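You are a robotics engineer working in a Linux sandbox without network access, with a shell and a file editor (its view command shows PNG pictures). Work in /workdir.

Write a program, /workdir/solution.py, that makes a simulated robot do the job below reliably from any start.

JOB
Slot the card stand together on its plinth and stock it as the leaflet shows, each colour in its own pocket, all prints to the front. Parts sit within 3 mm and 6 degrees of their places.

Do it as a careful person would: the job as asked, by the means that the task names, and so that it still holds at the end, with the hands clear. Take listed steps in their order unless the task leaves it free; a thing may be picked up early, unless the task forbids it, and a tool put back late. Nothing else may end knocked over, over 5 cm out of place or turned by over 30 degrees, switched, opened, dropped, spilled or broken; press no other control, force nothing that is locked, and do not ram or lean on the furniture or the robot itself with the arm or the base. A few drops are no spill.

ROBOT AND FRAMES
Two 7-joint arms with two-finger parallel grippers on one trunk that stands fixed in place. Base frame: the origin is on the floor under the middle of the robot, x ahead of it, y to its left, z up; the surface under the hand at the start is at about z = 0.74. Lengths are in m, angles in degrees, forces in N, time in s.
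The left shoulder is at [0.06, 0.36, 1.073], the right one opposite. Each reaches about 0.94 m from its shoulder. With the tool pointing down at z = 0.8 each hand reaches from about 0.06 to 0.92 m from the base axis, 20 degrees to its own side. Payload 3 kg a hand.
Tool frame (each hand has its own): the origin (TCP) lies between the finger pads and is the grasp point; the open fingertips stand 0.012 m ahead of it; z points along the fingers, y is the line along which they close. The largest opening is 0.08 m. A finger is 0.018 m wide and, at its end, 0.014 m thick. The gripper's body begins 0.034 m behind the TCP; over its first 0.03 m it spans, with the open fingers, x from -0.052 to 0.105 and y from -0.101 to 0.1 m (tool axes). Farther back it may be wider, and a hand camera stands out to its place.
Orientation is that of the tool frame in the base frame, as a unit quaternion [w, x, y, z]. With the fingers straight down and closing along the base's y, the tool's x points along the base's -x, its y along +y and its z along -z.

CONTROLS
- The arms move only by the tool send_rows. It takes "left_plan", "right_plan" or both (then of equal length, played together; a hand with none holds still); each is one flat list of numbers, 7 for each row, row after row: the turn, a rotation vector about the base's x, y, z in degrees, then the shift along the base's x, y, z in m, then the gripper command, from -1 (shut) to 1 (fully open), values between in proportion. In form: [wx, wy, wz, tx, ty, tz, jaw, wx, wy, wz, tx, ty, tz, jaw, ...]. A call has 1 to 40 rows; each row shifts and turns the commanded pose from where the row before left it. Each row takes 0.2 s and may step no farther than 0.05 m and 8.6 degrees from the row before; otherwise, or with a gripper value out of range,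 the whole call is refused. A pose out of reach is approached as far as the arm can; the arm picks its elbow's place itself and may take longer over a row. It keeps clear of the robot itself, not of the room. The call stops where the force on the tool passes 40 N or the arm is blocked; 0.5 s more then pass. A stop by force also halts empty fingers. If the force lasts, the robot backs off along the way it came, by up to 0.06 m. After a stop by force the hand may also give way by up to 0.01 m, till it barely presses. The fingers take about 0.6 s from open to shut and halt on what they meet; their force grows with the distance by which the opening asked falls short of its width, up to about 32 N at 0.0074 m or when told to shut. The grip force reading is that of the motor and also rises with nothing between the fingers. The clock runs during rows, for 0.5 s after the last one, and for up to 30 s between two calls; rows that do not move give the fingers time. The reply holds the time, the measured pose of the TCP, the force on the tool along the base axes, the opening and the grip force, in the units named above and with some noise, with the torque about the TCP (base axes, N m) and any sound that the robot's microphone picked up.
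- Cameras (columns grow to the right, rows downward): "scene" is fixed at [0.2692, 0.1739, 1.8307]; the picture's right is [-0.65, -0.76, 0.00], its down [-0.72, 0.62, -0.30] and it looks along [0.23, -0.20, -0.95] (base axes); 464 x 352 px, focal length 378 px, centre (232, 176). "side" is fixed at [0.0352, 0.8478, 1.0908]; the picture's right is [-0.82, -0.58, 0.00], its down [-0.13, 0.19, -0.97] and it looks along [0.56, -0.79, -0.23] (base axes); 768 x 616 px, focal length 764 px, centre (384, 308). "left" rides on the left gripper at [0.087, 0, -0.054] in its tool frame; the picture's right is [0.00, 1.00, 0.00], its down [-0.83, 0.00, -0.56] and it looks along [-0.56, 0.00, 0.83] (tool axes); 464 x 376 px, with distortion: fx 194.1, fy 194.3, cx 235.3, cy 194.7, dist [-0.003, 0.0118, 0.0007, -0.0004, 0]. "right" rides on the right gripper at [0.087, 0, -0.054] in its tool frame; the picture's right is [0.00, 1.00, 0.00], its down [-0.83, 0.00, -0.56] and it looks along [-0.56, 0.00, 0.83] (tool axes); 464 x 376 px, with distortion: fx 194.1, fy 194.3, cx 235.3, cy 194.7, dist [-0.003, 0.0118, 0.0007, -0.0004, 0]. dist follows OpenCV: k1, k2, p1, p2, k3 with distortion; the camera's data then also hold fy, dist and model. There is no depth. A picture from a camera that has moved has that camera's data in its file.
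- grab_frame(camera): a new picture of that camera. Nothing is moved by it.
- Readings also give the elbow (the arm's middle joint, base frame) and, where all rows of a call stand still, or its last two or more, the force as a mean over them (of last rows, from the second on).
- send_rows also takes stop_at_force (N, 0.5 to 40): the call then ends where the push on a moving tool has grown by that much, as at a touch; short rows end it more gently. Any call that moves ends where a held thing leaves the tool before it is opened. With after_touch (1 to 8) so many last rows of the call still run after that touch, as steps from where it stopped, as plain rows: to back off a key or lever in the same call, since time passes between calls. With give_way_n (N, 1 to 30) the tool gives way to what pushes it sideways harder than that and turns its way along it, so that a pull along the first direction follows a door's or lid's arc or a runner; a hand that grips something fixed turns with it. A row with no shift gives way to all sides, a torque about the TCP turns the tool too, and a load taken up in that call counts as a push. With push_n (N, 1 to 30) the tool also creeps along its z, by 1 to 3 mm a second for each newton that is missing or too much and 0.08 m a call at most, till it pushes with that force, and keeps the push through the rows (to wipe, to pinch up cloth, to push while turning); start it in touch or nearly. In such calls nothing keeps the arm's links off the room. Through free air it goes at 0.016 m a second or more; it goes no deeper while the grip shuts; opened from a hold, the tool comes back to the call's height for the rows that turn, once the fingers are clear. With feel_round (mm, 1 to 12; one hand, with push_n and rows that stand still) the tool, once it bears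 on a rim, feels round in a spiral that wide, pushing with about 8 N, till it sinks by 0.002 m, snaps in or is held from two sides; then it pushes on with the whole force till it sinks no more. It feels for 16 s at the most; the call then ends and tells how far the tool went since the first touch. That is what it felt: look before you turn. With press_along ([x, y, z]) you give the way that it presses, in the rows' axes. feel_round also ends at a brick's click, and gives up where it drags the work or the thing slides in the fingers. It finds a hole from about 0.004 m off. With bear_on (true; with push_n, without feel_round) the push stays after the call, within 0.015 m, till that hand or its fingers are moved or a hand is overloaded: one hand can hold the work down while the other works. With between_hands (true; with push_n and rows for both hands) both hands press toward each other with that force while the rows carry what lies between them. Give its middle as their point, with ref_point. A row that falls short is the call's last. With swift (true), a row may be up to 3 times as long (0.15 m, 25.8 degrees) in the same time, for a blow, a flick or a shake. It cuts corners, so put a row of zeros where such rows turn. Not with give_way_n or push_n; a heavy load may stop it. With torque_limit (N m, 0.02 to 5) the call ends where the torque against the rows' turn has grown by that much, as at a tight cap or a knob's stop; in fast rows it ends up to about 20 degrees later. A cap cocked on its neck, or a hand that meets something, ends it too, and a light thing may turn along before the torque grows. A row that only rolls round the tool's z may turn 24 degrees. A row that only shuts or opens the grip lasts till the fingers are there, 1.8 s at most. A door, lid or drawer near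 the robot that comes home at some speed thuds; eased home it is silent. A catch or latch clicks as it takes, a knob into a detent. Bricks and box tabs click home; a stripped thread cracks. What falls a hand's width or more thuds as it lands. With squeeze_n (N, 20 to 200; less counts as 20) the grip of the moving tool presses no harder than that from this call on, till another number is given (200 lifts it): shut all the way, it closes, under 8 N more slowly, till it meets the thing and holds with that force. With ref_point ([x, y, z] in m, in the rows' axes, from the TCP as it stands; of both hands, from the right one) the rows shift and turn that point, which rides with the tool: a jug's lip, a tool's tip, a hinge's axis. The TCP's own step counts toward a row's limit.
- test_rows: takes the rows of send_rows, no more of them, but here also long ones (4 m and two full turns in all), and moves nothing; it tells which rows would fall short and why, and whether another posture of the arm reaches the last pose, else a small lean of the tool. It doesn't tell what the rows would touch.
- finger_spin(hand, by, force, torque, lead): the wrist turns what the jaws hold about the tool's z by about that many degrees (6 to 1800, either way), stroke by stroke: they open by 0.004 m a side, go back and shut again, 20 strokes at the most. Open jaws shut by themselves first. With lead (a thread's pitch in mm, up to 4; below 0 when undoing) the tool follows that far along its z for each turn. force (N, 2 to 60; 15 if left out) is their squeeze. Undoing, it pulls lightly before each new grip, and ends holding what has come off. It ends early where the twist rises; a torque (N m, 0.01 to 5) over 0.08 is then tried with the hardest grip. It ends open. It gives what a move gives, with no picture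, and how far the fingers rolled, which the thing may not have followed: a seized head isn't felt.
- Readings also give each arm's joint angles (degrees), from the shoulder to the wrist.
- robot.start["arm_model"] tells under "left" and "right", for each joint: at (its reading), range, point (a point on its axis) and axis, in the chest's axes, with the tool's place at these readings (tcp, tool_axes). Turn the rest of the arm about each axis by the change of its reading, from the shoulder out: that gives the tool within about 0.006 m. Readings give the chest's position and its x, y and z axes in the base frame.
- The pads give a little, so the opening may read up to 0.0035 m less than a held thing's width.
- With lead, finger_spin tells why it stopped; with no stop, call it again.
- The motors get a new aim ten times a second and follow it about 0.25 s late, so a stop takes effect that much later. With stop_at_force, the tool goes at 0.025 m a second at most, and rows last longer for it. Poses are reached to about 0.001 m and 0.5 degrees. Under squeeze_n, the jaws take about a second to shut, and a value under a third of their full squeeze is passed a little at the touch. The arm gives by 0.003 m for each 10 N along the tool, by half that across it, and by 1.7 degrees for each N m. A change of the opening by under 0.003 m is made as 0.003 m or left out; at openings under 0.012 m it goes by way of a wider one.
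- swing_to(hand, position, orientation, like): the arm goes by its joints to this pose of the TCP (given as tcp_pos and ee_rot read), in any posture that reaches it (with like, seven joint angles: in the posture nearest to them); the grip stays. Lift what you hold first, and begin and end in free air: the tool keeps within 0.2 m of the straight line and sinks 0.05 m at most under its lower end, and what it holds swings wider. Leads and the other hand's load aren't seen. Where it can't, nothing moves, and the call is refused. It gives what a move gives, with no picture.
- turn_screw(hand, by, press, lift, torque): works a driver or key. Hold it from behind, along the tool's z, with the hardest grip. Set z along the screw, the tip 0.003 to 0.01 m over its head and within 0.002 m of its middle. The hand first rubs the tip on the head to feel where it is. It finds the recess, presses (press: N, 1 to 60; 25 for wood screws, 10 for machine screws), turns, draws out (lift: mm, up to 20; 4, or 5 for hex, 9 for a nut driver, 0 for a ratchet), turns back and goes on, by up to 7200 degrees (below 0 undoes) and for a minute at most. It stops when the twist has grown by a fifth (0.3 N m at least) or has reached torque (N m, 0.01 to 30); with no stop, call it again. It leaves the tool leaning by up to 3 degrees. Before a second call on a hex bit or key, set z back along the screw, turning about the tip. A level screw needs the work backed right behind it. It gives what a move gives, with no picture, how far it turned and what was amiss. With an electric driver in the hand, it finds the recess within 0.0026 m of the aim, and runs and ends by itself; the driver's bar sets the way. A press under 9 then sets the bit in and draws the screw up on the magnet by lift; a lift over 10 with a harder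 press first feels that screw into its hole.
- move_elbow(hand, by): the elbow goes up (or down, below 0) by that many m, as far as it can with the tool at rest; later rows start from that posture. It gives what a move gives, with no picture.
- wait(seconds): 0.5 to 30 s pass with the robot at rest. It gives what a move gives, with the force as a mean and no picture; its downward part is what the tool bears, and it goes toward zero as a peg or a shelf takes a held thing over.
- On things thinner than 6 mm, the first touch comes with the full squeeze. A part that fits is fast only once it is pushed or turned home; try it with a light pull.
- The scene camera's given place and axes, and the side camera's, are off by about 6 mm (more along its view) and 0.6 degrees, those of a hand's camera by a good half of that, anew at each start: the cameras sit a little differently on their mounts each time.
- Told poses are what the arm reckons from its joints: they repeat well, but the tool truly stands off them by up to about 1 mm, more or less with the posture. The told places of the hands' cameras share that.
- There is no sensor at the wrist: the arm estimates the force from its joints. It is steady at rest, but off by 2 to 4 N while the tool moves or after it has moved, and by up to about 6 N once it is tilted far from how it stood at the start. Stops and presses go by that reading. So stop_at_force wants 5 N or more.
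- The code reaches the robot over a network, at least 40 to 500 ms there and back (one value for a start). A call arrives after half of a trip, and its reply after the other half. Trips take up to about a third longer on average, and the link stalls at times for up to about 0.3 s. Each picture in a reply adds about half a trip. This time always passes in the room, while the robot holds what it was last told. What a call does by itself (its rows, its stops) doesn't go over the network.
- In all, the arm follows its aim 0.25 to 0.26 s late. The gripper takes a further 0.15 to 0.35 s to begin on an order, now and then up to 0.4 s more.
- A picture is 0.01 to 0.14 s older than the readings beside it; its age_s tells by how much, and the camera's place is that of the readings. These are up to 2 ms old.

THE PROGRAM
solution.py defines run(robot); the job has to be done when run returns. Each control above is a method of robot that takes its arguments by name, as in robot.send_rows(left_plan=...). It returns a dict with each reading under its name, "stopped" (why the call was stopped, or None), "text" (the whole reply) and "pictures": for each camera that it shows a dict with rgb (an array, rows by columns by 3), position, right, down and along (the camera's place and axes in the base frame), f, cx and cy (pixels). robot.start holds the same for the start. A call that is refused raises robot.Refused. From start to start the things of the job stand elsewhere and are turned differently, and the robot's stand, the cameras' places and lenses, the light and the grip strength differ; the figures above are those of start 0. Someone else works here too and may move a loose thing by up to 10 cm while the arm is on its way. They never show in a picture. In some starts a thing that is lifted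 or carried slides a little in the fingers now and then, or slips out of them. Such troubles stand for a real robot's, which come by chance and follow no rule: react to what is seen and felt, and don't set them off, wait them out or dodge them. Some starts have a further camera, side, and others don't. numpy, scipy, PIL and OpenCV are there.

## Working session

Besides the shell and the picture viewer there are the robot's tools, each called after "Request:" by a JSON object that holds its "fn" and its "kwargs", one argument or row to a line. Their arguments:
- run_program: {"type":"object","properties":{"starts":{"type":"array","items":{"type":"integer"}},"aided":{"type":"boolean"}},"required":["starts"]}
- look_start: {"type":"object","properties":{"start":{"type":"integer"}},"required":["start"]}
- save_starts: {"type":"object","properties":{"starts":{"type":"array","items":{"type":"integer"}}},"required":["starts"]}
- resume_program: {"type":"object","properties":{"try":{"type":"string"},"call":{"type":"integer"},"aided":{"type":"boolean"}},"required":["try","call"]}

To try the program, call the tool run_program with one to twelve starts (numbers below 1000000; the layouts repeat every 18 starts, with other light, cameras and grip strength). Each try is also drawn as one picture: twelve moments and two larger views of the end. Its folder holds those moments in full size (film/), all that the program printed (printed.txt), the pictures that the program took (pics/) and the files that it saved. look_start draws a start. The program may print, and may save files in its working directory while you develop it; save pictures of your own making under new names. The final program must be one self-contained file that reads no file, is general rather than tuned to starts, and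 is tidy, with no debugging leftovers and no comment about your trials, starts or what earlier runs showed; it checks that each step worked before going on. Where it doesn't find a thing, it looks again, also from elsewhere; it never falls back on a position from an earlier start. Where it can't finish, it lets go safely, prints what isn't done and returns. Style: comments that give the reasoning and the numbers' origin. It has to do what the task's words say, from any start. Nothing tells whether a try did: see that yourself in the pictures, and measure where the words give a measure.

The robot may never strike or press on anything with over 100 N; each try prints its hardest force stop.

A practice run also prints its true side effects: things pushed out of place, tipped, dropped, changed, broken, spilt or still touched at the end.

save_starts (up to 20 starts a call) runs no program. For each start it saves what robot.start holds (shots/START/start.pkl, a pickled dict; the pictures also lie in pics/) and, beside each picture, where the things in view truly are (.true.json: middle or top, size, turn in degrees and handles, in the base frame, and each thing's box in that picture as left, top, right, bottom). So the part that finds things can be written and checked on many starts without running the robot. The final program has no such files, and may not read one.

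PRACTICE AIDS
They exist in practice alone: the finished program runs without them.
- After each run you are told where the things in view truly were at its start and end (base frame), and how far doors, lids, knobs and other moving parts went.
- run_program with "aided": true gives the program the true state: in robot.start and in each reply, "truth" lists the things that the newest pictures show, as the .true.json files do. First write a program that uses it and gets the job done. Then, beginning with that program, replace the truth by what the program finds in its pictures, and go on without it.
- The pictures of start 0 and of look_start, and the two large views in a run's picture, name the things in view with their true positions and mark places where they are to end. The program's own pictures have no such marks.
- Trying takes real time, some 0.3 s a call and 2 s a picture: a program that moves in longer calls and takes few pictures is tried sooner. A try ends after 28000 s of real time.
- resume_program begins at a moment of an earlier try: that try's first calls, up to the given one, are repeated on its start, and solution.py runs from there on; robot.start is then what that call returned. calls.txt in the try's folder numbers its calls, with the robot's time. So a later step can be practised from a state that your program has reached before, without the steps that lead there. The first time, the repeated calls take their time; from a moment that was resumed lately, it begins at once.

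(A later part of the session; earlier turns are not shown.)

```bash
cd /workdir; cat src/e_find.py
```

```text
# ---------------------------------------------------------------- finding things by their colours

def merits(*wanted, worth=1.0, **special):
    """What a pixel of each kind says for a surface of the wanted kinds. The ground speaks against
    it; the colour of some other thing says nothing, since that thing may stand in front."""
    table = dict.fromkeys(NAMES, 0.0)
    table.update(white=-1, pale=-0.7, brown=-1, mat=-1, other=-0.5, dark=-0.3)
    if "brown" in wanted or "white" in wanted:
        table.update(wood=-0.3)
    if "wood" in wanted or "white" in wanted:
        table.update(pale=worth / 2)  # overexposed wood, or white in warm light
    table.update(dict.fromkeys(wanted, worth), **special)
    return tuple(table.values())


class Pattern:
    """Surface points with their area normals, and the merits that hold at each."""

    def __init__(self, *patches):
        self.points = np.concatenate([p for p, _, _ in patches]).astype(np.float32)
        self.normals = np.concatenate([n for _, n, _ in patches]).astype(np.float32)
        self.tables = tuple(table for _, _, table in patches)
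        self.layer = np.concatenate([np.full(len(p), i) for i, (p, _, _) in enumerate(patches)])


def pattern_of(thing, pitch):
    points, normals = thing.shape.skin(pitch)
    if thing.shape is not PACK:
        return Pattern((points, normals, merits(thing.colour)))
    # The label is 64 x 86 mm, white with flowers in the pack's colour. White counts for it only
    # where the colour frames it ("print"), or the table would be taken for a label.
    front = normals[:, 1] < 0
    label = front & (abs(points[:, 0]) < 32 * MM) & (abs(points[:, 2]) < 43 * MM)
    tables = (merits(thing.colour, print=-0.2), merits(thing.colour, print=0.6, white=-0.5, pale=-0.4),
              merits(thing.colour, worth=0.5, print=1, white=-0.1, pale=-0.1, brown=-0.6))
    return Pattern(*[(points[part], normals[part], table)
                     for part, table in zip((~front, front & ~label, label), tables)])


def flat_patch(boxes, pitch, table, cut=()):
    """The face y = 0 of boxes on the leaflet, given as [x0, x1, z0, z1] in mm."""
    points, normals = Shape(*[[[a, b, 0, 1, c, d] for a, b, c, d in rows] for rows in (boxes, cut)]).skin(pitch)
    front = normals[:, 1] < 0
    return points[front], normals[front], table


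def leaflet_pattern():
    """The bottom row of the leaflet: the finished stand on the left, the map on the right."""
    plan, cells, stand = [63, 141, 11, 80], [70, 133, 29, 69], [-122, -82, 22, 68]
    return Pattern(flat_patch([plan], 7, merits("wood", worth=2), [cells]),
                   flat_patch([cells], 7, merits(*PACK_COLOURS, worth=3)),
                   flat_patch([stand], 10, merits(*PACK_COLOURS, "wood", "teal", "dark", "mat", "brown")),
                   flat_patch([[-200, 200, 5, 90]], 16, merits("white", worth=0.3), [plan, [-140, -65, 5, 90]]))


def rack_pattern(parts):
    """The base's bare rim, and the top 20 mm of each part, which its neighbours do not hide."""
    points, normals = RACK.skin(16)
    rim = (normals[:, 2] > 0) & ((abs(points[:, 0]) > 0.1) | (points[:, 1] < -0.1))
    patches = [(points[rim], normals[rim], merits("brown"))]
    for part in parts:
        points, normals = part.shape.skin(20)
        top = points[:, 2] > part.shape.high[2] - (60 if part.shape is CHEEK else 20) * MM
        patches.append((put(part.local, points[top]), normals[top] @ part.local[:3, :3].T, merits(part.colour)))
    return Pattern(*patches)


class Evidence:
    """Views in which the robot and the things already known no longer count."""

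    def __init__(self, views, known=(), colour=None):
        self.views, self.kinds, self.maps = views, [], {}
        for view in views:
            kinds, robot = view.kinds.copy(), view.cover(view.robot)
            for thing in known:
                own = view.shows(thing.colour, "white", "pale", "other", "dark") | (thing.shape is LEAFLET)
                kinds[view.cover(Solids([(thing.shape.hull, thing.T)])) & own] = HIDDEN
            if colour in PACK_COLOURS:
                framed = self._framed((kinds == NAMES.index(colour)) & ~robot)
                kinds[framed & ~view.shows(*PACK_COLOURS, "mat")] = NAMES.index("print")
            kinds[robot] = HIDDEN
            self.kinds.append(kinds)

    @staticmethod
    def _framed(mask):
        """The convex hulls of the mask's patches, with gaps of up to 6 pixels bridged."""
        framed = np.zeros(mask.shape, np.uint8)
        count, patches = cv2.connectedComponents(cv2.dilate(np.uint8(mask), np.ones((7, 7))))
        for i in np.nonzero(np.bincount(patches[mask], minlength=count) > 40)[0]:
            cv2.fillConvexPoly(framed, cv2.convexHull(cv2.findNonZero(np.uint8(mask & (patches == i)))), 1)
        return framed > 0

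    def match(self, pattern, poses, blur):
        """For each pose, the area (m2) that bears the pattern out, less the area against it."""
        key = pattern.tables, blur
        if key not in self.maps:
            self.maps[key] = [np.stack([cv2.GaussianBlur(np.float32(table)[kinds], (0, 0), blur)
                                        for table in pattern.tables]) for kinds in self.kinds]
        gain = np.zeros(len(poses))
        for view, layers in zip(self.views, self.maps[key]):
            C = (view.base.T @ poses).astype(np.float32)
            points = C[:, :3, :3] @ pattern.points.T + C[:, :3, 3:]
            facing = -((C[:, :3, :3] @ pattern.normals.T) * points).sum(1) / np.sqrt((points ** 2).sum(1))
            depth = np.maximum(points[:, 2], 0.01)
            u, v = [(points[:, a] / depth * view.focal[a] + view.centre[a] + 0.5).astype(np.int32) for a in (0, 1)]
            inside = (u >= 0) & (u < view.size[0]) & (v >= 0) & (v < view.size[1]) & (facing > 0)
            gain += (layers[pattern.layer, v * inside, u * inside] * facing * inside).sum(1)
        return gain

    def share(self, pattern, T):
        """Of the area that says something, the net share for the pattern; and that area per view."""
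        either = copy.copy(pattern)
        either.tables = tuple(tuple(map(abs, table)) for table in pattern.tables)
        area = self.match(either, T[None], 0.7)[0]
        return self.match(pattern, T[None], 0.7)[0] / max(area, 1e-9), area / len(self.views)

    def likely_places(self, colours, region, height, count):
        """Places in the region ((x0, x1), (y0, y1)) where most views show one of the colours."""
        lattice = np.insert(grid(region, 0.015), 2, height, axis=2)
        places = lattice.reshape(-1, 3)
        heat, sights = np.zeros(len(places)), np.full(len(places), 1.5)  # one view alone proves little
        for view, kinds in zip(self.views, self.kinds):
            masks = np.stack([np.isin(kinds, [NAMES.index(c) for c in colours]), kinds != HIDDEN], 2)
            found = cv2.remap(cv2.GaussianBlur(np.float32(masks), (0, 0), 7),
                              np.float32(view.project(lattice)), None, cv2.INTER_NEAREST)
            heat += np.sqrt(found[..., 0].ravel())
            sights += found[..., 1].ravel()
        return places[np.argsort(-heat / sights)[:count]]

    def climb(self, pattern, poses, wander, blurs, keep, loose=None):
        """The best few of the poses, each moved by trial and error to where it matches best.
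        `wander` is the spread of the first trials, about the base axes. A `loose` shape rests
        with its lowest corner between the table and the plinth's top."""
        random = np.random.default_rng(0)
        for blur in blurs:
            gain = np.concatenate([self.match(pattern, poses[i:i + 1000], blur) for i in range(0, len(poses), 1000)])
            poses = poses[np.argsort(-gain)[:keep]]
            for shrink in (1, 0.8, 0.6, 0.5):
                moves = from_twist(random.normal(size=(len(poses), 16, 6)) * wander * shrink * blur / blurs[0]
                                   * (random.random((len(poses), 16, 6)) < 0.6) * (np.arange(16) > 0)[:, None])
                trials = np.repeat(poses[:, None], 16, 1)
                trials[..., :3, :3] = moves[..., :3, :3] @ trials[..., :3, :3]
                trials[..., :3, 3] += moves[..., :3, 3]
                if loose:
                    foot = (trials[..., 2, :3] @ loose.corners.T).min(-1) + trials[..., 2, 3] - TABLE
                    trials[..., 2, 3] += np.clip(foot, 0, 16 * MM) - foot
                gain = self.match(pattern, trials.reshape(-1, 4, 4), blur).reshape(-1, 16)
                poses = trials[np.arange(len(poses)), gain.argmax(1)]
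            keep = max(keep // 2, 2)
        return poses[np.argsort(-gain.max(1))]


def grid(region, pitch):
    return np.stack(np.meshgrid(*[np.arange(a, b, pitch) for a, b in region]), -1)


def every_way(places, rests, yaws):
    """Poses for all places, ways to rest (poses over a place on the ground) and yaws."""
    turned = np.array([turn("z", yaw) @ rest for rest in rests for yaw in yaws])
    poses = np.tile(turned, (len(places), 1, 1, 1))
    poses[..., :2, 3] += places[:, None, :2]
    poses[..., 2, 3] += TABLE
    return poses.reshape(-1, 4, 4)


def resting(shape, *turns):
    """The shape, turned in these ways, on the ground with its middle over the origin."""
    out = []
    for T in turns:
        corners = put(T, shape.corners)
        out.append(pose(-np.r_[put(T, shape.middle)[:2], corners[:, 2].min()]) @ T)
    return out


class Scene:
    """All things of the job, with their poses as far as they are known."""

    REGION = ((0.2, 0.92), (-0.66, 0.62))  # the table within the arms' reach

    def __init__(self):
        self.plinth = Thing("plinth", PLINTH, "wood")
        self.leaflet = Thing("leaflet", LEAFLET, "white")
        self.rack, self.tray = Thing("rack", RACK, "brown"), Thing("tray", TRAY, "brown")
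        self.cheeks = [Thing(f"cheek {i + 1}", CHEEK, "wood") for i in range(2)]
        self.boards = [Thing(f"board {i + 1}", shape, colour)
                       for i, (shape, colour) in enumerate(zip(BOARDS, ("teal", "white", "white", "teal")))]
        self.sign = Thing("price sign", SIGN, "dark")
        self.shelves = [Thing(f"shelf {i + 1}", SHELF, "wood") for i in range(3)]
        self.packs = [Thing(f"{colour} pack", PACK, colour) for colour in PACK_COLOURS]
        self.racked = [self.sign, *self.boards, *self.cheeks]  # as the rack holds them
        self.things = [self.plinth, self.leaflet, self.rack, self.tray, *self.racked, *self.shelves, *self.packs]

    def known(self, *but):
        return [thing for thing in self.things if thing.local is not None and thing not in but]

    def find_plinth(self, views):
        evidence, plinth = Evidence(views, self.known(self.plinth)), self.plinth
        places = evidence.likely_places(["wood", "pale"], self.REGION, TABLE + 0.016, 150)
        starts = every_way(places, resting(PLINTH, np.eye(4)), range(-180, 0, 30))
        best = evidence.climb(pattern_of(plinth, 16), starts, spread((12, 12, 0), (0, 0, 8)), (5, 2.5, 1.2), 8)[0]
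        if evidence.share(pattern_of(plinth, 16), best)[0] < 0.5:
            return False
        # Its outline is nearly square; only the slots tell which side is the front.
        trials = []
        for yaw in (0, 90, 180, 270):
            plinth.local = best @ turn("z", yaw)
            sight = fit(views, [plinth], {plinth: spread((8, 8, 0), (0, 0, 5))}, self.known(), (6, 4, 3, 2))
            trials.append((sight[plinth][0], yaw, plinth.local))
        plinth.local = max(trials)[2]
        return True

    def find_leaflet(self, views):
        evidence, pattern = Evidence(views, self.known(self.leaflet)), leaflet_pattern()
        # It stands on a ledge 4 mm high; the starts have the map's middle over their place.
        lean = turn("x", -30)
        rest = pose(-put(lean, np.array([102, 0, 45]) * MM) * [1, 1, 0] + [0, 0, 4 * MM]) @ lean
        places = evidence.likely_places(PACK_COLOURS + ("wood",), ((0.55, 1.05), (-0.6, 0.5)), TABLE + 0.043, 400)
        starts = every_way(places, [rest], (-110, -90, -70))
        for _ in range(4):
            best = evidence.climb(pattern, starts, spread((6, 6, 0), (0, 0, 2.5)), (3, 2, 1, 0.7), 12)[0]
            colours = self._map_colours(evidence, best).sum(0)
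            # A pack that stands there looks much like the map, but has one colour only.
            if evidence.share(pattern, best)[0] > 0.5 and (colours > 0.03 * colours.sum()).sum() >= 4:
                self.leaflet.local = best
                return True
            starts = starts[np.linalg.norm(starts[:, :2, 3] - best[:2, 3], axis=1) > 0.05]
        return False

    @staticmethod
    def _map_colours(evidence, leaflet):
        """How much of each pack colour (columns) shows in each of the map's cells (rows)."""
        areas = np.zeros((6, 6))
        for (i, (x, z)), (j, colour) in itertools.product(enumerate(MAP_CELLS), enumerate(PACK_COLOURS)):
            only = tuple(float(name == colour) for name in NAMES)
            cell = Pattern(flat_patch([[x - 11, x + 11, z - 3, z + 3]], 3, only))
            areas[i, j] = evidence.match(cell, leaflet[None], 0.7)[0]
        return areas

    def read_map(self, views):
        """The packs in the order of the map's cells, or None if the views leave a doubt."""
        areas = self._map_colours(Evidence(views, self.known(self.leaflet)), self.leaflet.T)
        order = areas.argmax(1)
        clear = len(set(order)) == 6 and (areas.max(1) > 0.6 * areas.sum(1)).all()
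        return [self.packs[j] for j in order] if clear else None

    def find_rack(self, views):
        evidence, rack = Evidence(views, self.known(self.rack, *self.racked)), self.rack
        for i, part in enumerate(self.racked):  # 45 mm apart, the cheeks' tall ends to the right
            part.parent, part.local = rack, shift(0, 45 * (i - 3), 8) @ turn("z", -90 * (part.shape is CHEEK))
        pattern = rack_pattern(self.racked)
        # Floor and carpet share its colours, so every place is tried.
        starts = every_way(grid(self.REGION, 0.025).reshape(-1, 2), resting(RACK, np.eye(4)), range(-150, -29, 15))
        rack.local = evidence.climb(pattern, starts, spread((10, 10, 0), (0, 0, 5)), (5, 3, 1.5, 0.7), 16)[0]
        shown = [rack, *self.racked]
        sight = fit(views, shown, {rack: spread((5, 5, 1), (0, 0, 2))}, self.known(), (4, 3, 2, 1.5))
        found = np.median([share for share, _ in sight.values()]) > 0.5
        if not found:
            for thing in shown:
                thing.local, thing.parent = None, None
        return found

    def find_tray(self, views):
        evidence, pattern = Evidence(views, self.known(self.tray)), pattern_of(self.tray, 22)
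        # The floor is brown too, so the search keeps to where the shelves and packs lie.
        middle = np.median([thing.T[:2, 3] for thing in self.shelves + self.packs if thing.local is not None], 0)
        places = evidence.likely_places(["brown"], middle[:, None] + [-0.15, 0.15], TABLE + 0.008, 150)
        starts = every_way(places, resting(TRAY, np.eye(4)), range(-180, 0, 30))
        self.tray.local = evidence.climb(pattern, starts, spread((15, 15, 0), (0, 0, 6)), (6, 3, 1.5), 8)[0]
        fit(views, [self.tray], {self.tray: spread((10, 10, 0), (0, 0, 3))}, self.known(), (8, 5, 3, 2))

    def find_loose(self, thing, views, region=REGION):
        """Looks for a part that stands or lies anywhere in the region; says whether it is there."""
        others, middle = self.known(thing, self.tray, self.rack), pose(thing.shape.middle)
        rests = resting(thing.shape, np.eye(4), turn("x", 90), turn("x", -90))
        if thing.shape is PACK:
            rests += resting(PACK, turn("y", 90))
        coarse, fine = pattern_of(thing, 16), pattern_of(thing, 7)
        before = thing.local, thing.parent
        for _ in range(3):
            evidence = Evidence(views, others, thing.colour)
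            places = np.concatenate([evidence.likely_places([thing.colour, "print"], region, TABLE + height, 35)
                                     for height in (0.02, 0.06)])
            starts = raised(every_way(places, rests, range(0, 360, 20)), 4)
            rough = evidence.climb(coarse, starts, spread((7, 7, 3), (5, 5, 9)), (4, 3), 24, thing.shape)[:6]
            both_ways = np.concatenate([rough, rough @ middle @ turn("z", 180) @ inv(middle)])
            best = evidence.climb(fine, both_ways, spread(2.5, 3), (2, 1.3, 0.7), 6, thing.shape)[0]
            thing.local, thing.parent = best, None
            edges, count = fit(views, [thing], {thing: spread(4, 5)}, self.known(), (3, 2, 1.5, 1.5))[thing]
            # True finds have over 0.55 of their area and of their edges, false ones under 0.4.
            if evidence.share(fine, thing.T)[0] > 0.4 and edges > 0.5 and count > 25:
                return True
            others.append(copy.copy(thing))  # something else of that colour: look past it
        thing.local, thing.parent = before
        return False



    def read_print(self, pack, views):
        """Turns a pack's frame so that its print is on the right face and the right way up.
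        Returns whether the views showed that; if not, a standing pack counts as upright."""
        evidence, fine = Evidence(views, self.known(pack, self.tray, self.rack), pack.colour), pattern_of(pack, 7)
        if evidence.match(fine, np.array([pack.T, pack.T @ turn("z", 180)]), 0.7).argmax():
            pack.local = pack.local @ turn("z", 180)
        top, bottom = [self._writing(pack, views, z) for z in (30, -30)]
        if bottom > top + 0.04:
            pack.local = pack.local @ turn("y", 180)
        return abs(top - bottom) > 0.04

    def _writing(self, pack, views, z):
        """How much darker the label is at this height than 8 mm above and below. The greeting
        makes that 0.1 to 0.3 at the top, the stems leave 0 at the bottom; unseen counts as 0.05."""
        marks = put(pack.T, np.array([[x, -12.2, z + dz] for dz in (-8, -1.5, 1.5, 8)
                                      for x in np.r_[-18:-7:2, 8:19:2]]) * MM)
        best, solids = (0.3 / MM, 0.05), solids_of(self.known(pack))
        for view in views:
            at = view.project(marks)
            sharpness = np.linalg.norm(at[0] - at[-12]) / (16 * MM)
            if (sharpness > best[0] and put(inv(pack.T), view.eye)[1] < -0.05
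                    and (at > 2).all() and (at < np.array(view.size) - 3).all()
                    and not (solids.hide(marks, view.eye) | view.robot.hide(marks, view.eye)).any()):
                rows = cv2.remap(view.rgb, np.float32(at[None]), None, cv2.INTER_LINEAR).reshape(4, -1).mean(1)
                best = sharpness, 1 - rows[1:3].sum() / rows[::3].sum()
        return best[1]
```

```bash
cd /workdir; cat src/g_cell.py src/h_plan.py
```

```text
# ---------------------------------------------------------------- moving and looking with both arms

TABLE_BOX = boxes_mm([[-500, 2000, -2000, 2000, 0, TABLE / MM]])
TRUNK_BOX = boxes_mm([[-200, 150, -190, 190, 0, 1500]])
OWN_PALM = boxes_mm([[-44, 30, -101, 101, -60, -32]])  # what a hand's camera sees of its palm


def hand_boxes(gap):
    return np.r_[PALM, finger_boxes(gap)]


def back(T, mm):
    """The tool drawn back along its fingers."""
    return T @ shift(z=-mm)


def viewing(point, yaw, tilt, distance, aside=12):
    """The tool pose whose camera has the point `aside` degrees off its axis, clear of the fingers."""
    tool = turn("z", yaw) @ turn("y", tilt) @ DOWN
    sight = (tool @ CAMERA @ turn("x", aside))[:3, 2]
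    return pose(point - sight * distance - put(tool, CAMERA[:3, 3])) @ tool


@functools.lru_cache(maxsize=None)
def viewings(distance):
    """Tool poses that look at the origin. From a tilt of 30 degrees on the camera looks away from
    its own hand, and so gets close to things that the other hand is busy with."""
    return np.array([viewing(np.zeros(3), yaw, tilt, distance + more, aside) for yaw in range(-180, 180, 20)
                     for tilt, aside in ((-30, 10), (-15, 12), (0, 12), (15, 12), (30, 22), (45, 24), (57, 24))
                     for more in (0, 0.03, 0.06, 0.1, 0.14)])


def in_picture(tools, points):
    """For each tool pose, which points its camera has in view past the open fingers."""
    local = np.einsum("nji,nmj->nmi", tools[:, :3, :3], points - tools[:, None, :3, 3])
    x, y, z = np.moveaxis(put(inv(CAMERA), local), -1, 0)
    own = Solids([(np.r_[OWN_PALM, finger_boxes(80)], np.eye(4))]).hide(local.reshape(-1, 3), CAMERA[:3, 3])
    return (abs(x) < 1.05 * z) & (abs(y) < 0.85 * z) & ~own.reshape(z.shape)  # the lens less a margin


class Cell:
    """The robot in its scene."""

    def __init__(self, robot):
        self.robot, self.readings, self.scene = robot, dict(robot.start), Scene()
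        self.left, self.right = self.arms = [Arm(robot, name, self.readings) for name in HANDS]
        self.unseen = 270  # mm: how tall a thing not yet found can be; at first, the leaflet

    def other(self, arm):
        return self.left if arm is self.right else self.right

    def load(self, arm):
        return next((thing for thing in self.scene.things if thing.parent is arm), None)

    def obstacles(self, *but):
        standing = [thing for thing in self.scene.known(*but) if thing.parent not in self.arms]
        return Solids([(TABLE_BOX, shift(z=self.unseen)), (TRUNK_BOX, np.eye(4))]
                      + [(thing.shape.boxes, thing.T) for thing in standing])

    def room_to_things(self, arm, postures, obstacles):
        """How far (mm) the arm, its hand and its load stay from the obstacles."""
        tools, load = arm.model.chain(postures)[0], self.load(arm)
        balls, radii = arm.model.balls(postures)
        room = np.minimum(obstacles.clearance(hand_boxes(arm.gap if load else 80), tools),
                          (obstacles.to_points(balls).min(2) - radii).min(1))
        return (np.minimum(room, obstacles.clearance(load.shape.hull, tools @ load.local)) if load else room) / MM

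    def room_between(self, arm, postures, other_posture):
        """How far (mm) the arm in each posture stays from the other arm in one posture."""
        other, load = self.other(arm), self.load(arm)
        tools, other_tool = arm.model.chain(postures)[0], other.model.chain(other_posture)[0][0]
        balls, radii = arm.model.balls(postures)
        other_balls = other.model.balls(other_posture)[0][0]
        other_hand = Solids([(hand_boxes(80), other_tool)] + [
            (thing.shape.hull, other_tool @ thing.local) for thing in self.scene.things if thing.parent is other])
        seen_from_tool = np.einsum("nji,nbj->nbi", tools[:, :3, :3], other_balls - tools[:, None, :3, 3])
        rooms = [(np.linalg.norm(balls[:, :, None] - other_balls, axis=3) - radii[:, None] - radii).min((1, 2)),
                 (other_hand.to_points(balls).min(2) - radii).min(1),
                 (Solids([(hand_boxes(80), np.eye(4))]).to_points(seen_from_tool).min(2) - radii).min(1),
                 other_hand.clearance(hand_boxes(80), tools)]
        if load:
            rooms.append(other_hand.clearance(load.shape.hull, tools @ load.local))
        return np.min(rooms, 0) / MM

    def _route(self, arm, goal, posture):
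        """Up, across by the joints, and down again, as low as is clear: two postures, or None."""
        lifts = np.array([0, 25, 55, 90, 130, 180, 240])
        obstacles, other_posture, ends = self.obstacles(), self.other(arm).joints, []
        for T, seed in ((arm.aim, arm.joints), (goal, posture)):
            postures, reach = arm.model.solve([raised(T, lift) for lift in lifts], seed)
            free = (reach > 0) & ((self.room_between(arm, postures, other_posture) > 8) | (lifts == 0))
            ends.append(postures[:np.argmin(np.r_[free, False])])
        for i, j in sorted(np.ndindex(len(ends[0]), len(ends[1])), key=lambda ij: sum(lifts[list(ij)])):
            shares = np.linspace(0, 1, int(abs(ends[0][i] - ends[1][j]).max() / (2 * DEG)) + 5)
            path = ends[0][i] + (ends[1][j] - ends[0][i]) * shares[:, None]
            # The joints lag unevenly at speed, so the way needs more room than its ends.
            tcp = arm.model.chain(path)[0][:, :3, 3]
            away = np.linalg.norm(tcp[:, None] - tcp[[0, -1]], axis=2).min(1) / MM
            needed = np.minimum(8 + away / 4, 25)
            if ((self.room_to_things(arm, path, obstacles) > needed).all()
                    and (self.room_between(arm, path, other_posture) > needed).all()):
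                return raised(arm.aim, lifts[i]), path, raised(goal, lifts[j])
        return None

    def _swing(self, arm, path, goal):
        """swing_to keeps to the direct way only if that strays little, so long ways are halved."""
        tools = arm.model.chain(path)[0]
        tcp, half = tools[:, :3, 3], len(path) // 2
        stray = np.linalg.norm(tcp - np.linspace(tcp[0], tcp[-1], len(tcp)), axis=1).max()
        if len(path) > 8 and (stray > 0.12 or tcp[:, 2].min() < tcp[[0, -1], 2].min() - 0.03):
            return self._swing(arm, path[:half + 1], tools[half]) or self._swing(arm, path[half:], goal)
        return arm.swing(goal, path[-1])

    def travel(self, arm, goal):
        """Through free air to a pose; the other arm makes way if it must."""
        postures, reach = arm.model.solve(goal)
        if reach[0] < 0:
            raise Trouble(f"the {arm.name} hand does not reach there")
        route = self._route(arm, goal, postures[0])
        if not route and not self.is_parked(self.other(arm)) and apart(goal, self.parking(arm))[0] > 1:
            self.park(self.other(arm))
            route = self._route(arm, goal, postures[0])
        if not route and apart(goal, self.ready(arm))[0] > 1 and apart(arm.aim, self.ready(arm))[0] > 5:
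            self.travel(arm, self.ready(arm))
            route = self._route(arm, goal, postures[0])
        if not route:
            raise Trouble(f"no free way for the {arm.name} hand")
        up, path, above = route
        why = (apart(arm.aim, up)[0] > 1 and arm.line(up, step=40)) or self._swing(arm, path, above) \
            or (apart(above, goal)[0] > 1 and arm.line(goal, step=40))
        if why:
            raise Trouble(f"the {arm.name} arm was stopped on its way ({why})")

    @staticmethod
    def ready(arm):
        return pose([0.45, 0.36 * arm.model.side, 1.1]) @ DOWN

    @staticmethod
    def parking(arm):
        return pose([0.34, 0.56 * arm.model.side, 1.1]) @ DOWN

    def is_parked(self, arm):
        return apart(arm.tool, self.parking(arm))[0] < 20

    def park(self, arm):
        if not self.is_parked(arm):
            self.travel(arm, self.parking(arm))

    def shoot(self, arm):
        """A picture from a hand's camera."""
        other, wider = self.other(arm), np.array([-2, 2]) * MM
        balls, radii = other.model.balls(other.joints)
        robot = Solids([(np.r_[OWN_PALM, finger_boxes(arm.gap) + wider], arm.tool),
                        (hand_boxes(other.gap) + 1.5 * wider, other.tool)]
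                       + [(np.tile([-0.8 * r, 0.8 * r], (1, 3, 1)), pose(p)) for p, r in zip(balls[0], radii)])
        return View(self.robot.grab_frame(camera=arm.name)["pictures"][arm.name], arm.mount, robot)

    def viewpoint(self, arm, points, distance, merit=None, beside=()):
        """The best tool pose to see the points from. `merit` rates the directions from them to
        the camera, and `beside` lists postures that the other arm is going to take."""
        middle = points.mean(0)
        tools = pose(middle) @ viewings(distance)
        postures, reach = arm.model.solve(tools)
        obstacles, some = self.obstacles(), np.nonzero(reach > 8)[0]
        if len(some):
            some = some[self.room_to_things(arm, postures[some], obstacles) > 22]
        for posture in beside:
            if len(some):
                some = some[self.room_between(arm, postures[some], posture) > 25]
        if not len(some):
            raise Trouble(f"the {arm.name} camera cannot get a view")
        hiding = [obstacles] + [Solids([(hand_boxes(30), T)]) for posture in beside[:1]
                                for T in self.other(arm).model.chain(posture)[0]]
        scores = []
        for i, seen in zip(some, in_picture(tools[some], points)):
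            sight = put(tools[i], CAMERA[:3, 3]) - middle
            seen &= ~np.any([solids.hide(points, middle + sight) for solids in hiding], 0)
            effort = abs(postures[i] - arm.joints).max() / np.pi + max(0, 25 - reach[i]) / 50
            scores.append(2 * seen.mean() - 5 * np.linalg.norm(sight) - 0.4 * effort
                          + (merit(sight / np.linalg.norm(sight)) if merit else 0))
        return tools[some[np.argmax(scores)]]

    def look_from(self, arm, tool):
        self.travel(arm, tool)
        if arm.opening < 80:
            arm.jaws(80)
        return self.shoot(arm)

    def look_at(self, arm, points, distance, merit=None):
        return self.look_from(arm, self.viewpoint(arm, points, distance, merit))

    def look_round(self, arm, points, distance, count):
        """Several views, from directions as far apart as the arm allows."""
        views, sights = [], []
        for _ in range(count):
            views.append(self.look_at(arm, points, distance,
                                      lambda d: 1.5 * min([np.linalg.norm(d - s) for s in sights] + [0.9])))
            sights.append((views[-1].eye - points.mean(0)) / np.linalg.norm(views[-1].eye - points.mean(0)))
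        return views


def outline(thing, T=None):
    """Points just off a thing's surface, to judge how much of it a camera would see."""
    points, normals = thing.shape.skin(45)
    return put(thing.T if T is None else T, points + np.sign(normals) * MM)


# ---------------------------------------------------------------- choosing grasps

Grasp = collections.namedtuple("Grasp", "T width cost")  # the tool in the part's frame; mm
Move = collections.namedtuple("Move", "cost arm grasp goal opening release")


@functools.lru_cache(maxsize=None)
def grasps_for(shape):
    """Ways to hold a part. The fingers close along its x or y axis, and lean about that axis.
    The pads reach 12 mm past the TCP, so a TCP level with an edge still has 12 mm of hold."""
    top = shape.high[2] / MM
    if shape is CHEEK:  # by the third step, the nearest to its middle that the palm allows
        ways = [("x", 5, (0, 36, STEP_TOP[3] - depth), 0, -depth / 20) for depth in (12, 7)]
    elif shape is SIGN:  # by its ends, as a hand round its faces would foul the boards
        ways = [("x", 70, (0, 0, top - depth), lean, abs(lean) / 60 - depth / 20)
                for depth in (10, 6, 2) for lean in (0, 15, -15, 25, -25, 35, -35, 45, -45)]
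    elif shape is SHELF:  # by its divider
        ways = [("x", 5, (0, 0, top - depth), lean, abs(lean) / 60 - depth / 20)
                for depth in (12, 7, 2) for lean in (0, 12, -12, 22, -22, 32, -32)]
    elif shape is PACK:  # by its faces, or else across its 76 mm, which the jaws just clear
        ways = [("y", 24, (x, 0, z), lean, abs(x) / 60 + max(abs(z) - 38, 0) / 25)
                for x in (0, 14, -14, 28, -28) for z in (49.5, 44, 37, 25, 0, -25, -37)
                for lean in range(-165, 181, 15)]
        ways += [("x", 76, (0, y, z), lean, 1 + abs(y) / 12 + abs(z) / 80)
                 for y in (0, 5, -5, 9, -9) for z in (40, 25, 0, -25, -40) for lean in range(-165, 181, 15)]
    else:
        ways = [("y", 5, (0, 0, top - depth), 0, -depth / 20) for depth in (11, 7, 4, 1, -1)]
    grasps = [Grasp(shift(*point) @ turn(axis, lean) @ turn("z", flip + 90 * (axis == "x")) @ DOWN, width, cost)
              for axis, width, point, lean, cost in ways for flip in (0, 180)]
    room = Solids([(shape.boxes, np.eye(4))]).clearance(PALM, [grasp.T for grasp in grasps])
    return [grasp for grasp, mm in zip(grasps, room / MM) if mm > 4]


def rate(arm, tools, widths, obstacles, plays):
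    """For tool poses round a part: a cost (infinite if the hand cannot come, open and lift there)
    and the best opening, which exceeds the part's width by one of the `plays`."""
    costs, openings = np.full(len(tools), np.inf), np.zeros(len(tools))
    steep = -tools[:, 2, 2] > np.cos(63 * DEG)
    for width, play in itertools.product(np.unique(widths), plays):
        opening, some = min(width + play, 80), np.nonzero(steep & (widths == width))[0]
        room = np.full(len(some), 40.0)
        for stage in (lambda T: T, lambda T: back(T, 18), lambda T: back(T, 45), lambda T: raised(T, 30)):
            if len(some):
                room = np.minimum(room, obstacles.clearance(hand_boxes(opening), stage(tools[some]), 0.012) / MM)
                some, room = some[room > 1], room[room > 1]
        cost = 3 / room + 3 / (opening - width)
        better = cost < costs[some]
        costs[some[better]], openings[some[better]] = cost[better], opening
    some = np.nonzero(costs < np.inf)[0]
    if len(some):
        postures, reach = arm.model.solve(tools[some])
        for stage in (back(tools[some], 50), raised(tools[some], 60)):
            reach = np.minimum(reach, arm.model.solve(stage, postures)[1])
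        balls, radii = arm.model.balls(postures)
        free = (reach > 3) & ((obstacles.to_points(balls).min(2) - radii).min(1) > 0.01)
        costs[some] += np.where(free, 6 / np.maximum(reach, 3) + 1.5 * (1 + tools[some, 2, 2]), np.inf)
    return costs, openings


def moves(arm, thing, start, goals, obstacles, extra=0):
    """The moves of a part from `start` to one of the goals in one grasp, the best first."""
    grasps = grasps_for(thing.shape)
    holds, widths = np.array([g.T for g in grasps]), np.array([g.width for g in grasps])
    goals = np.asarray(goals)
    suits = (-(goals[:, None, 2, :3] * holds[:, :3, 2]).sum(2) > np.cos(63 * DEG)).any(0)
    costs, openings = np.full(len(grasps), np.inf), np.zeros(len(grasps))
    costs[suits], openings[suits] = rate(arm, start @ holds[suits], widths[suits], obstacles, (18, 10, 6))
    costs += [g.cost for g in grasps]
    best = [i for i in np.argsort(costs)[:max(3000 // len(goals), 24)] if costs[i] < np.inf]
    if not best:
        return []
    pairs = np.array(list(itertools.product(best, range(len(goals)))))
    more, releases = rate(arm, goals[pairs[:, 1]] @ holds[pairs[:, 0]], widths[pairs[:, 0]], obstacles, (10, 6))
    total = costs[pairs[:, 0]] + more + np.broadcast_to(extra, len(goals))[pairs[:, 1]]
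    return [Move(total[k], arm, grasps[pairs[k, 0]], goals[pairs[k, 1]], openings[pairs[k, 0]], releases[k])
            for k in np.argsort(total)[:200] if total[k] < np.inf]


def seats():
    """Where the flat parts and the shelves belong, in the plinth's frame and in the leaflet's
    order, and then the six pockets."""
    level = [z - SLOT_DEPTH for z in STEP_TOP[1:4]]
    rows = [CHEEK_Y + (a + b) / 2 for a, b in zip(NOTCH_Y, NOTCH_Y[1:])]
    return ([shift(x, CHEEK_Y, -SLOT_DEPTH) for x in (CHEEK_X, -CHEEK_X)]
            + [shift(0, CHEEK_Y + y, floor - BOARD_NOTCH - SLOT_DEPTH) for y, floor in zip(NOTCH_Y, NOTCH_FLOOR)]
            + [shift(0, y, z) for y, z in zip(rows, level)] + [shift(0, SIGN_Y, -SLOT_DEPTH)]
            + [shift(x, y, z + 55) for y, z in zip(rows, level) for x in (-44, 44)])
```

```bash
cd /workdir; cat src/i_watch.py src/j_job.py
```

```text
# ---------------------------------------------------------------- knowing where things are

# Places on the table (x, y to the arm's own side) and the tool's tilt for each. Seen from 0.44 m
# they cover all that the arms reach, and every place there from several sides.
SWEEP = ((0.45, 0.1, 5), (0.67, 0.02, 0), (0.71, 0.2, 15), (0.67, 0.48, 15), (0.46, 0.36, 8), (0.34, 0.45, 25))
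ON_TABLE = spread((10, 10, 1), (0.1, 0.1, 3))  # a thing that lies flat, roughly placed
IN_RACK = spread((0.5, 0.5, 0.2), 0.3)                # the play between the rack's posts
MOUNT = spread(4, 0.5)     # a hand camera's told place, from the task
STAND = spread(0.4, 0.06)  # the arm's own error, from posture to posture


class Watch(Cell):
    """Finds the things and keeps track of them."""

    def sweep(self, yaw=0):
        views = []
        for arm in self.arms[::-1]:
            self.park(self.other(arm))
            for x, y, tilt in SWEEP:
                tool = viewing(np.array([x, y * arm.model.side, TABLE]), yaw, tilt, 0.44)
                if arm.model.solve(tool)[1][0] > 0:
                    self.travel(arm, tool)
                    views.append(self.shoot(arm))
        return views

    def calibrate(self, arm):
        """Fits the camera's true place on the hand to views of the plinth from four sides."""
        plinth, scene = self.scene.plinth, self.scene.known()
        self.park(self.other(arm))
        views = self.look_round(arm, outline(plinth), 0.21, 4)
        trials, guess = [], (plinth.local, arm.mount.local)
        for yaw in (0, 90, 180, 270):  # close views settle which side is the front
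            plinth.local, arm.mount.local = guess[0] @ turn("z", yaw), guess[1]
            free = {plinth: ON_TABLE, arm.mount: MOUNT}
            fit(views, [plinth], free, scene, (8, 6, 4, 3))
            sight = fit(views, [plinth], {**free, **{view.stand: STAND for view in views}}, scene, (2, 1.5, 1.5))
            trials.append((sight[plinth][0], yaw, plinth.local, arm.mount.local))
            for view in views:
                view.stand.local = np.eye(4)
        share, _, plinth.local, arm.mount.local = max(trials)
        if share < 0.5:
            raise Trouble("the plinth is not where it was first seen")
        return views

    def survey(self):
        scene = self.scene
        views = self.sweep()
        if not scene.find_plinth(views):
            raise Trouble("the plinth is not in sight")
        fit(views, [scene.plinth], {scene.plinth: ON_TABLE, **{arm.mount: MOUNT for arm in self.arms}},
            scene.known(), (6, 4, 3, 2))
        if not scene.find_leaflet(views):
            raise Trouble("the leaflet is not in sight")
        self.unseen = 120  # a cheek in the rack
        close = self.calibrate(self.left) + self.calibrate(self.right)
        views += close
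        if not scene.find_rack(views):
            raise Trouble("the rack is not in sight")
        for thing in scene.packs + scene.shelves:
            if not scene.find_loose(thing, views):
                raise Trouble(f"the {thing.name} is not in sight")
        scene.find_tray(views)
        scene.find_leaflet(views)
        self.stock = scene.read_map(views)
        self.unseen = 0
        return views

    def family(self, thing):
        return [part for part in self.scene.known() if thing in part.chain]

    def still_there(self, thing, views, play):
        """Refits a thing, with what rides on it, near its last pose. Says whether it is there,
        or None if the views show too little of it to tell."""
        before = thing.local
        sight = fit(views, self.family(thing), {thing: play}, self.scene.known())
        good, count = np.sum([(share * count, count) for share, count in sight.values()], 0)
        if count >= 25 and good > 0.55 * count:
            return True
        thing.local = before
        return False if count >= 25 else None

    def loose_things(self):
        return [thing for thing in self.scene.shelves + self.scene.packs + self.scene.racked
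                if thing.local is not None and thing.parent is None]

    def search(self, thing):
        """Finds a thing that has left its place: first close by, then all over the table."""
        place = put(thing.T, thing.shape.middle) if thing.local is not None else None
        thing.local, thing.parent = None, None
        if place is not None:
            around = np.insert(grid(place[:2, None] + [-0.1, 0.11], 0.05), 2, TABLE + 0.04, axis=2).reshape(-1, 3)
            self.unseen = 120
            try:
                views = self.look_round(self.arm_for(place), around, 0.3, 3)
            finally:
                self.unseen = 0
            if self.scene.find_loose(thing, views, place[:2, None] + [-0.16, 0.16]):
                return
        if not any(self.scene.find_loose(thing, self.sweep(yaw)) for yaw in (0, 40)):
            raise Trouble(f"the {thing.name} is not to be found")

    def arm_for(self, place):
        return self.left if place[1] > 0.1 else self.right

    def review(self, views, *but):
        """Someone may have moved things: looks for each that the views miss in its place."""
        for thing in self.loose_things():
            if thing not in but:
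                before = thing.local
                there = self.still_there(thing, views, spread(2, 2))
                thing.local = before
                if there is False:
                    self.inspect(thing, self.arm_for(thing.T[:3, 3]))

    def inspect(self, thing, arm):
        """Close views of a thing, and its pose from them."""
        for _ in range(2):
            if thing.parent is self.scene.rack:
                views = [self.look_at(arm, outline(thing), 0.2, lambda d: min(abs(d @ thing.T[:3, 1]), 0.5))]
                self.still_there(thing.parent, views, spread((2, 2, 0.5), (0.05, 0.05, 0.5)))
                there = self.still_there(thing, views, IN_RACK)
            elif thing.local is not None:
                views = self.look_round(arm, outline(thing), 0.18, 2)
                there = self.still_there(thing, views, spread(4, 5))
            else:
                there = False
            if there:
                if thing.shape is PACK:
                    self.scene.read_print(thing, views)
                return views
            self.search(thing)
        raise Trouble(f"the {thing.name} does not show clearly")
# ---------------------------------------------------------------- handling the parts

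STAND_OFF = 55  # mm before a grasp; no part reaches more than 30 mm past the TCP toward the palm
TOUCH = 6       # N; the force reading strays by up to 4 N while the arm moves


class Hands(Watch):
    """Picks parts up, sets them down and fits them into the stand."""

    def pick(self, thing, move, views):
        arm, grasp = move.arm, move.grasp
        self.travel(arm, back(thing.T @ grasp.T, STAND_OFF))
        view, planned = self.shoot(arm), thing.T
        play = IN_RACK if thing.parent else spread(1.5, 1.5)
        if self.still_there(thing, [view], play) is False or not self.still_there(thing, views + [view], play):
            raise Trouble(f"the {thing.name} has been moved")
        tool = thing.T @ grasp.T
        arm.jaws(move.opening)
        if arm.line(back(tool, 40)) or arm.line(tool, step=5, stop_at_force=9):
            raise Trouble(f"the fingers met something at the {thing.name}")
        # Packs are cartons and get the softest grip; the rest is solid and needs a firm one.
        arm.jaws(0, squeeze_n=20 if thing.shape is PACK else 200)
        if not -3.5 < arm.gap - grasp.width < 1.5:
            raise Trouble(f"the fingers missed the {thing.name}")
        thing.local, thing.parent = inv(grasp.T), arm
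        arm.line(raised(arm.aim, 40), step=10)
        self.check_hold(thing, move)

    @staticmethod
    def check_hold(thing, move):
        if move.arm.gap < move.grasp.width - 3.5:
            thing.attach(None)
            raise Trouble(f"the {thing.name} has slipped out")

    def grip_play(self, thing):
        """The pads fix a part across the fingers; between them it can slide and turn."""
        axes = abs(inv(thing.local)[:3, :3])
        play = spread((2.5, 0.4, 2.5), (0.25, 3, 0.25))
        return np.r_[axes @ play[:3], axes @ play[3:]]

    def measure(self, thing, arms):
        """Fits the stand and a part at it to a picture from each hand, the one that holds first."""
        plinth, views = self.scene.plinth, [self.shoot(arm) for arm in arms]
        seated = [part for part in self.family(plinth) if part is not plinth and part is not thing]
        places = [part.local for part in seated]
        free = {plinth: spread((1.5, 1.5, 0.3), (0.05, 0.05, 0.7)),
                thing: self.grip_play(thing) if thing.parent in arms else spread(2, 2),
                views[1].stand: spread(1, 0.15), **{part: spread(0.3, 0.2) for part in seated}}
        sight = fit(views, [plinth, thing] + seated, free, self.scene.known())
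        for part, place in zip(seated, places):
            part.local = place
        if sight[plinth][0] < 0.5 or sight[thing][0] < 0.5:
            raise Trouble(f"the {thing.name} or the stand is not as it was")
        return views

    def heights(self, thing, goal):
        """How far (mm) above its seat a part clears all of the stand, and the rim of its slot."""
        stand, lifts = solids_of(self.family(self.scene.plinth)), np.arange(0, 120)
        plinth = self.scene.plinth.T
        over = stand.clearance(thing.shape.boxes, [raised(plinth @ goal, lift) for lift in lifts])
        aside = stand.clearance(thing.shape.boxes, [plinth @ shift(2, -2.5, lift) @ goal for lift in lifts])
        return lifts[np.argmax(over > 6 * MM)], lifts[np.argmax(aside > 0)]

    def insert(self, thing, move):
        arm, watcher, plinth = move.arm, self.other(move.arm), self.scene.plinth
        arms, goal = (arm, watcher), inv(plinth.T) @ move.goal
        clear, rim = self.heights(thing, goal)

        def tool(up, x=0.0, y=0.0):
            return plinth.T @ shift(x, y, up) @ goal @ inv(thing.local)

        def height():
            return put(inv(plinth.T @ goal) @ thing.T, thing.shape.low * [0, 0, 1])[2] / MM - thing.shape.low[2] / MM

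        self.travel(arm, tool(clear + 15))
        self.check_hold(thing, move)
        # The other hand watches the part's face; the holding hand sees it edge-on only.
        face = move.goal[:3, 0 if thing.shape is CHEEK else 1]
        postures = arm.model.solve([tool(rim), tool(0), tool(clear + 15), back(tool(0), STAND_OFF)], arm.joints)[0]
        marks = outline(thing, raised(move.goal, rim if rim else clear))
        marks = marks[np.argsort(-abs((marks - marks.mean(0)) @ np.cross(face, [0, 0, 1])))[:len(marks) // 2]]
        self.travel(watcher, self.viewpoint(
            watcher, marks, 0.18, lambda d: 2 * min(-d @ face if thing.shape is PACK else abs(d @ face), 0.65), postures))
        if watcher.opening < 80:
            watcher.jaws(80)
        self.measure(thing, arms)
        # Risers and boards behind a part rise higher than those before it, so it first keeps shy of them.
        arm.line(tool(clear, y=-1.5))
        if arm.line(tool(rim + 3, y=-1.5 * (rim > 0)), step=5, stop_at_force=TOUCH):
            raise Trouble(f"the {thing.name} met something above its place")
        for attempt in range(6):
            self.measure(thing, arms)
            arm.line(tool(rim + 3), tool(rim + 1.5))
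            arm.line(tool(-3), step=2, stop_at_force=TOUCH)
            if height() > 2.5:
                self.measure(thing, arms)
            if height() < 2.5:
                break
            arm.line(raised(arm.aim, rim + 3 - height()), step=5)
        else:
            raise Trouble(f"the {thing.name} does not go in")
        arm.jaws(move.release)
        thing.attach(plinth)
        arm.line(back(arm.aim, STAND_OFF), step=15)
        self.measure(thing, arms)
        return goal

    def set_down(self, thing, move):
        arm = move.arm
        self.travel(arm, raised(move.goal, 25) @ inv(thing.local))
        self.check_hold(thing, move)
        fit([self.shoot(arm)], [thing], {thing: self.grip_play(thing)}, self.scene.known())
        tool = move.goal @ inv(thing.local)
        arm.line(raised(tool, 12))
        arm.line(raised(tool, -6), step=3, stop_at_force=TOUCH)
        arm.jaws(move.release)
        thing.attach(None)
        arm.line(back(arm.aim, STAND_OFF), step=15)


# ---------------------------------------------------------------- the job

class Job(Hands):
    def options(self, thing, start, goals, obstacles, extra=0):
        """For each goal that one grasp can reach, the best move of either arm; the best first."""
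        best = {}
        for move in sorted((m for arm in self.arms for m in moves(arm, thing, start, goals, obstacles, extra)),
                           key=lambda move: move.cost):
            best.setdefault(move.goal.tobytes(), move)
        return list(best.values())

    def spots(self, thing):
        """Level places with much room round them, between the things on the table or on the tray."""
        scene = self.scene
        bases = [base for base in (scene.tray, scene.rack, scene.plinth) if base.local is not None]
        hull = cv2.convexHull(np.float32(np.concatenate([put(b.T, b.shape.corners)[:, :2] for b in bases])))
        places = np.array([[x, y, TABLE + 0.01] for x, y in grid(Scene.REGION, 0.02).reshape(-1, 2)
                           if cv2.pointPolygonTest(hull, (x, y), True) > 0.04])
        room = solids_of(scene.known(thing, scene.tray)).to_points(places + [0, 0, 0.02]).min(1)
        inside = np.min(TRAY.high[:2] - abs(put(inv(scene.tray.T), places)[:, :2]), 1)
        places[:, 2] = TABLE + TRAY.high[2] * (inside > 0)
        # Any part's footprint fits within its half diagonal, which must not lie across an edge.
        radius = np.linalg.norm(thing.shape.high - thing.shape.low) / 2
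        level = (abs(inside) > radius) & (solids_of(bases[1:]).to_points(places).min(1) > radius)
        score = np.where(level, np.minimum(room, 0.16) - 0.15 * abs(places[:, 0] - 0.5), -1)
        chosen = []
        while len(chosen) < 3 and score.max() > 0.04:
            chosen.append(places[score.argmax()])
            score[np.linalg.norm(places - chosen[-1], axis=1) < 0.08] = -1
        return np.array(chosen).reshape(-1, 3)

    def rest_poses(self, thing, turns):
        return np.array([pose(spot) @ turn("z", yaw) @ rest for spot in self.spots(thing)
                         for rest in resting(thing.shape, *turns) for yaw in range(0, 360, 30)]).reshape(-1, 4, 4)

    def route(self, thing, start, goals, obstacles, stops):
        """The cost of getting a part to a goal with so many stops to regrasp it, and the first move.
        At the last stop it stands upright; at the one before it may lie on any side."""
        if stops == 0:
            return next(((move.cost, move) for move in self.options(thing, start, goals, obstacles)), (np.inf, None))
        turns = [np.eye(4)] if stops == 1 else [turn("x", 90), turn("x", -90)] + [
            turn("y", angle) for angle in (90, -90) if thing.shape is PACK]
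        rests, routes = self.rest_poses(thing, turns), []
        for move in (self.options(thing, start, rests, obstacles) if len(rests) else [])[:12 * stops]:
            routes.append((move.cost + self.route(thing, move.goal, goals, obstacles, stops - 1)[0], move))
            if sum(cost < np.inf for cost, _ in routes) == 3:
                break
        return min(routes, key=lambda route: route[0], default=(np.inf, None))

    def next_move(self, thing, goals):
        """The part to move next, the move, and whether that move seats the part."""
        obstacles = self.obstacles(thing)
        direct = self.route(thing, thing.T, goals, obstacles, 0)
        if direct[0] < 5:  # beyond that, a grasp is close to what the arm or the gaps allow
            return thing, direct[1], True
        for stops in (1, 2):
            cost, move = self.route(thing, thing.T, goals, obstacles, stops)
            if min(cost, direct[0]) < np.inf:
                return (thing, direct[1], True) if direct[0] < cost - 1 else (thing, move, False)
        near = sorted(self.loose_things(), key=lambda other: np.linalg.norm(other.T[:3, 3] - thing.T[:3, 3]))
        for other in [other for other in near if other is not thing][:3]:
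            move = self.move_aside(other)
            if move:
                return other, move, False
        raise Trouble(f"there is no way to grasp the {thing.name}")

    def move_aside(self, thing):
        for turns in ([np.eye(4)], [turn("x", 90), turn("x", -90)]):
            rests = self.rest_poses(thing, turns)
            for move in self.options(thing, thing.T, rests, self.obstacles(thing)) if len(rests) else []:
                return move
        return None

    def goals(self, thing, seat):
        both_ways = thing in self.scene.boards + self.scene.shelves
        return [self.scene.plinth.T @ seat @ turn("z", yaw) for yaw in (0, 180)[:1 + both_ways]]

    def is_seated(self, thing, seat):
        middle = pose(thing.shape.middle)
        return any(mm < 2.6 and degrees < 4 for mm, degrees in
                   (apart(goal @ middle, thing.T @ middle) for goal in self.goals(thing, seat)))

    def advance(self, thing, seat):
        """One move that brings a part nearer to its seat."""
        moved, move, _ = self.next_move(thing, self.goals(thing, seat))
        views = self.inspect(moved, move.arm)
        self.review(views, moved)
        seen, (moved, move, seats_it) = moved, self.next_move(thing, self.goals(thing, seat))
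        self.pick(moved, move, views if moved is seen else self.inspect(moved, move.arm))
        if seats_it:
            goal = self.insert(moved, move)
            if self.is_seated(thing, seat) and thing in self.scene.racked:
                thing.local = goal  # a slot leaves less play than the measurement has error
        else:
            self.set_down(moved, move)

    def install(self, thing, seat):
        for _ in range(8):
            if thing.parent is self.scene.plinth and self.is_seated(thing, seat):
                return True
            self.advance(thing, seat)
        return False

    def steps(self):
        scene = self.scene
        shelves = sorted(scene.shelves, key=lambda shelf: shelf.T[0, 3])
        return list(zip(scene.cheeks + scene.boards + shelves + [scene.sign] + self.stock, seats()))
```

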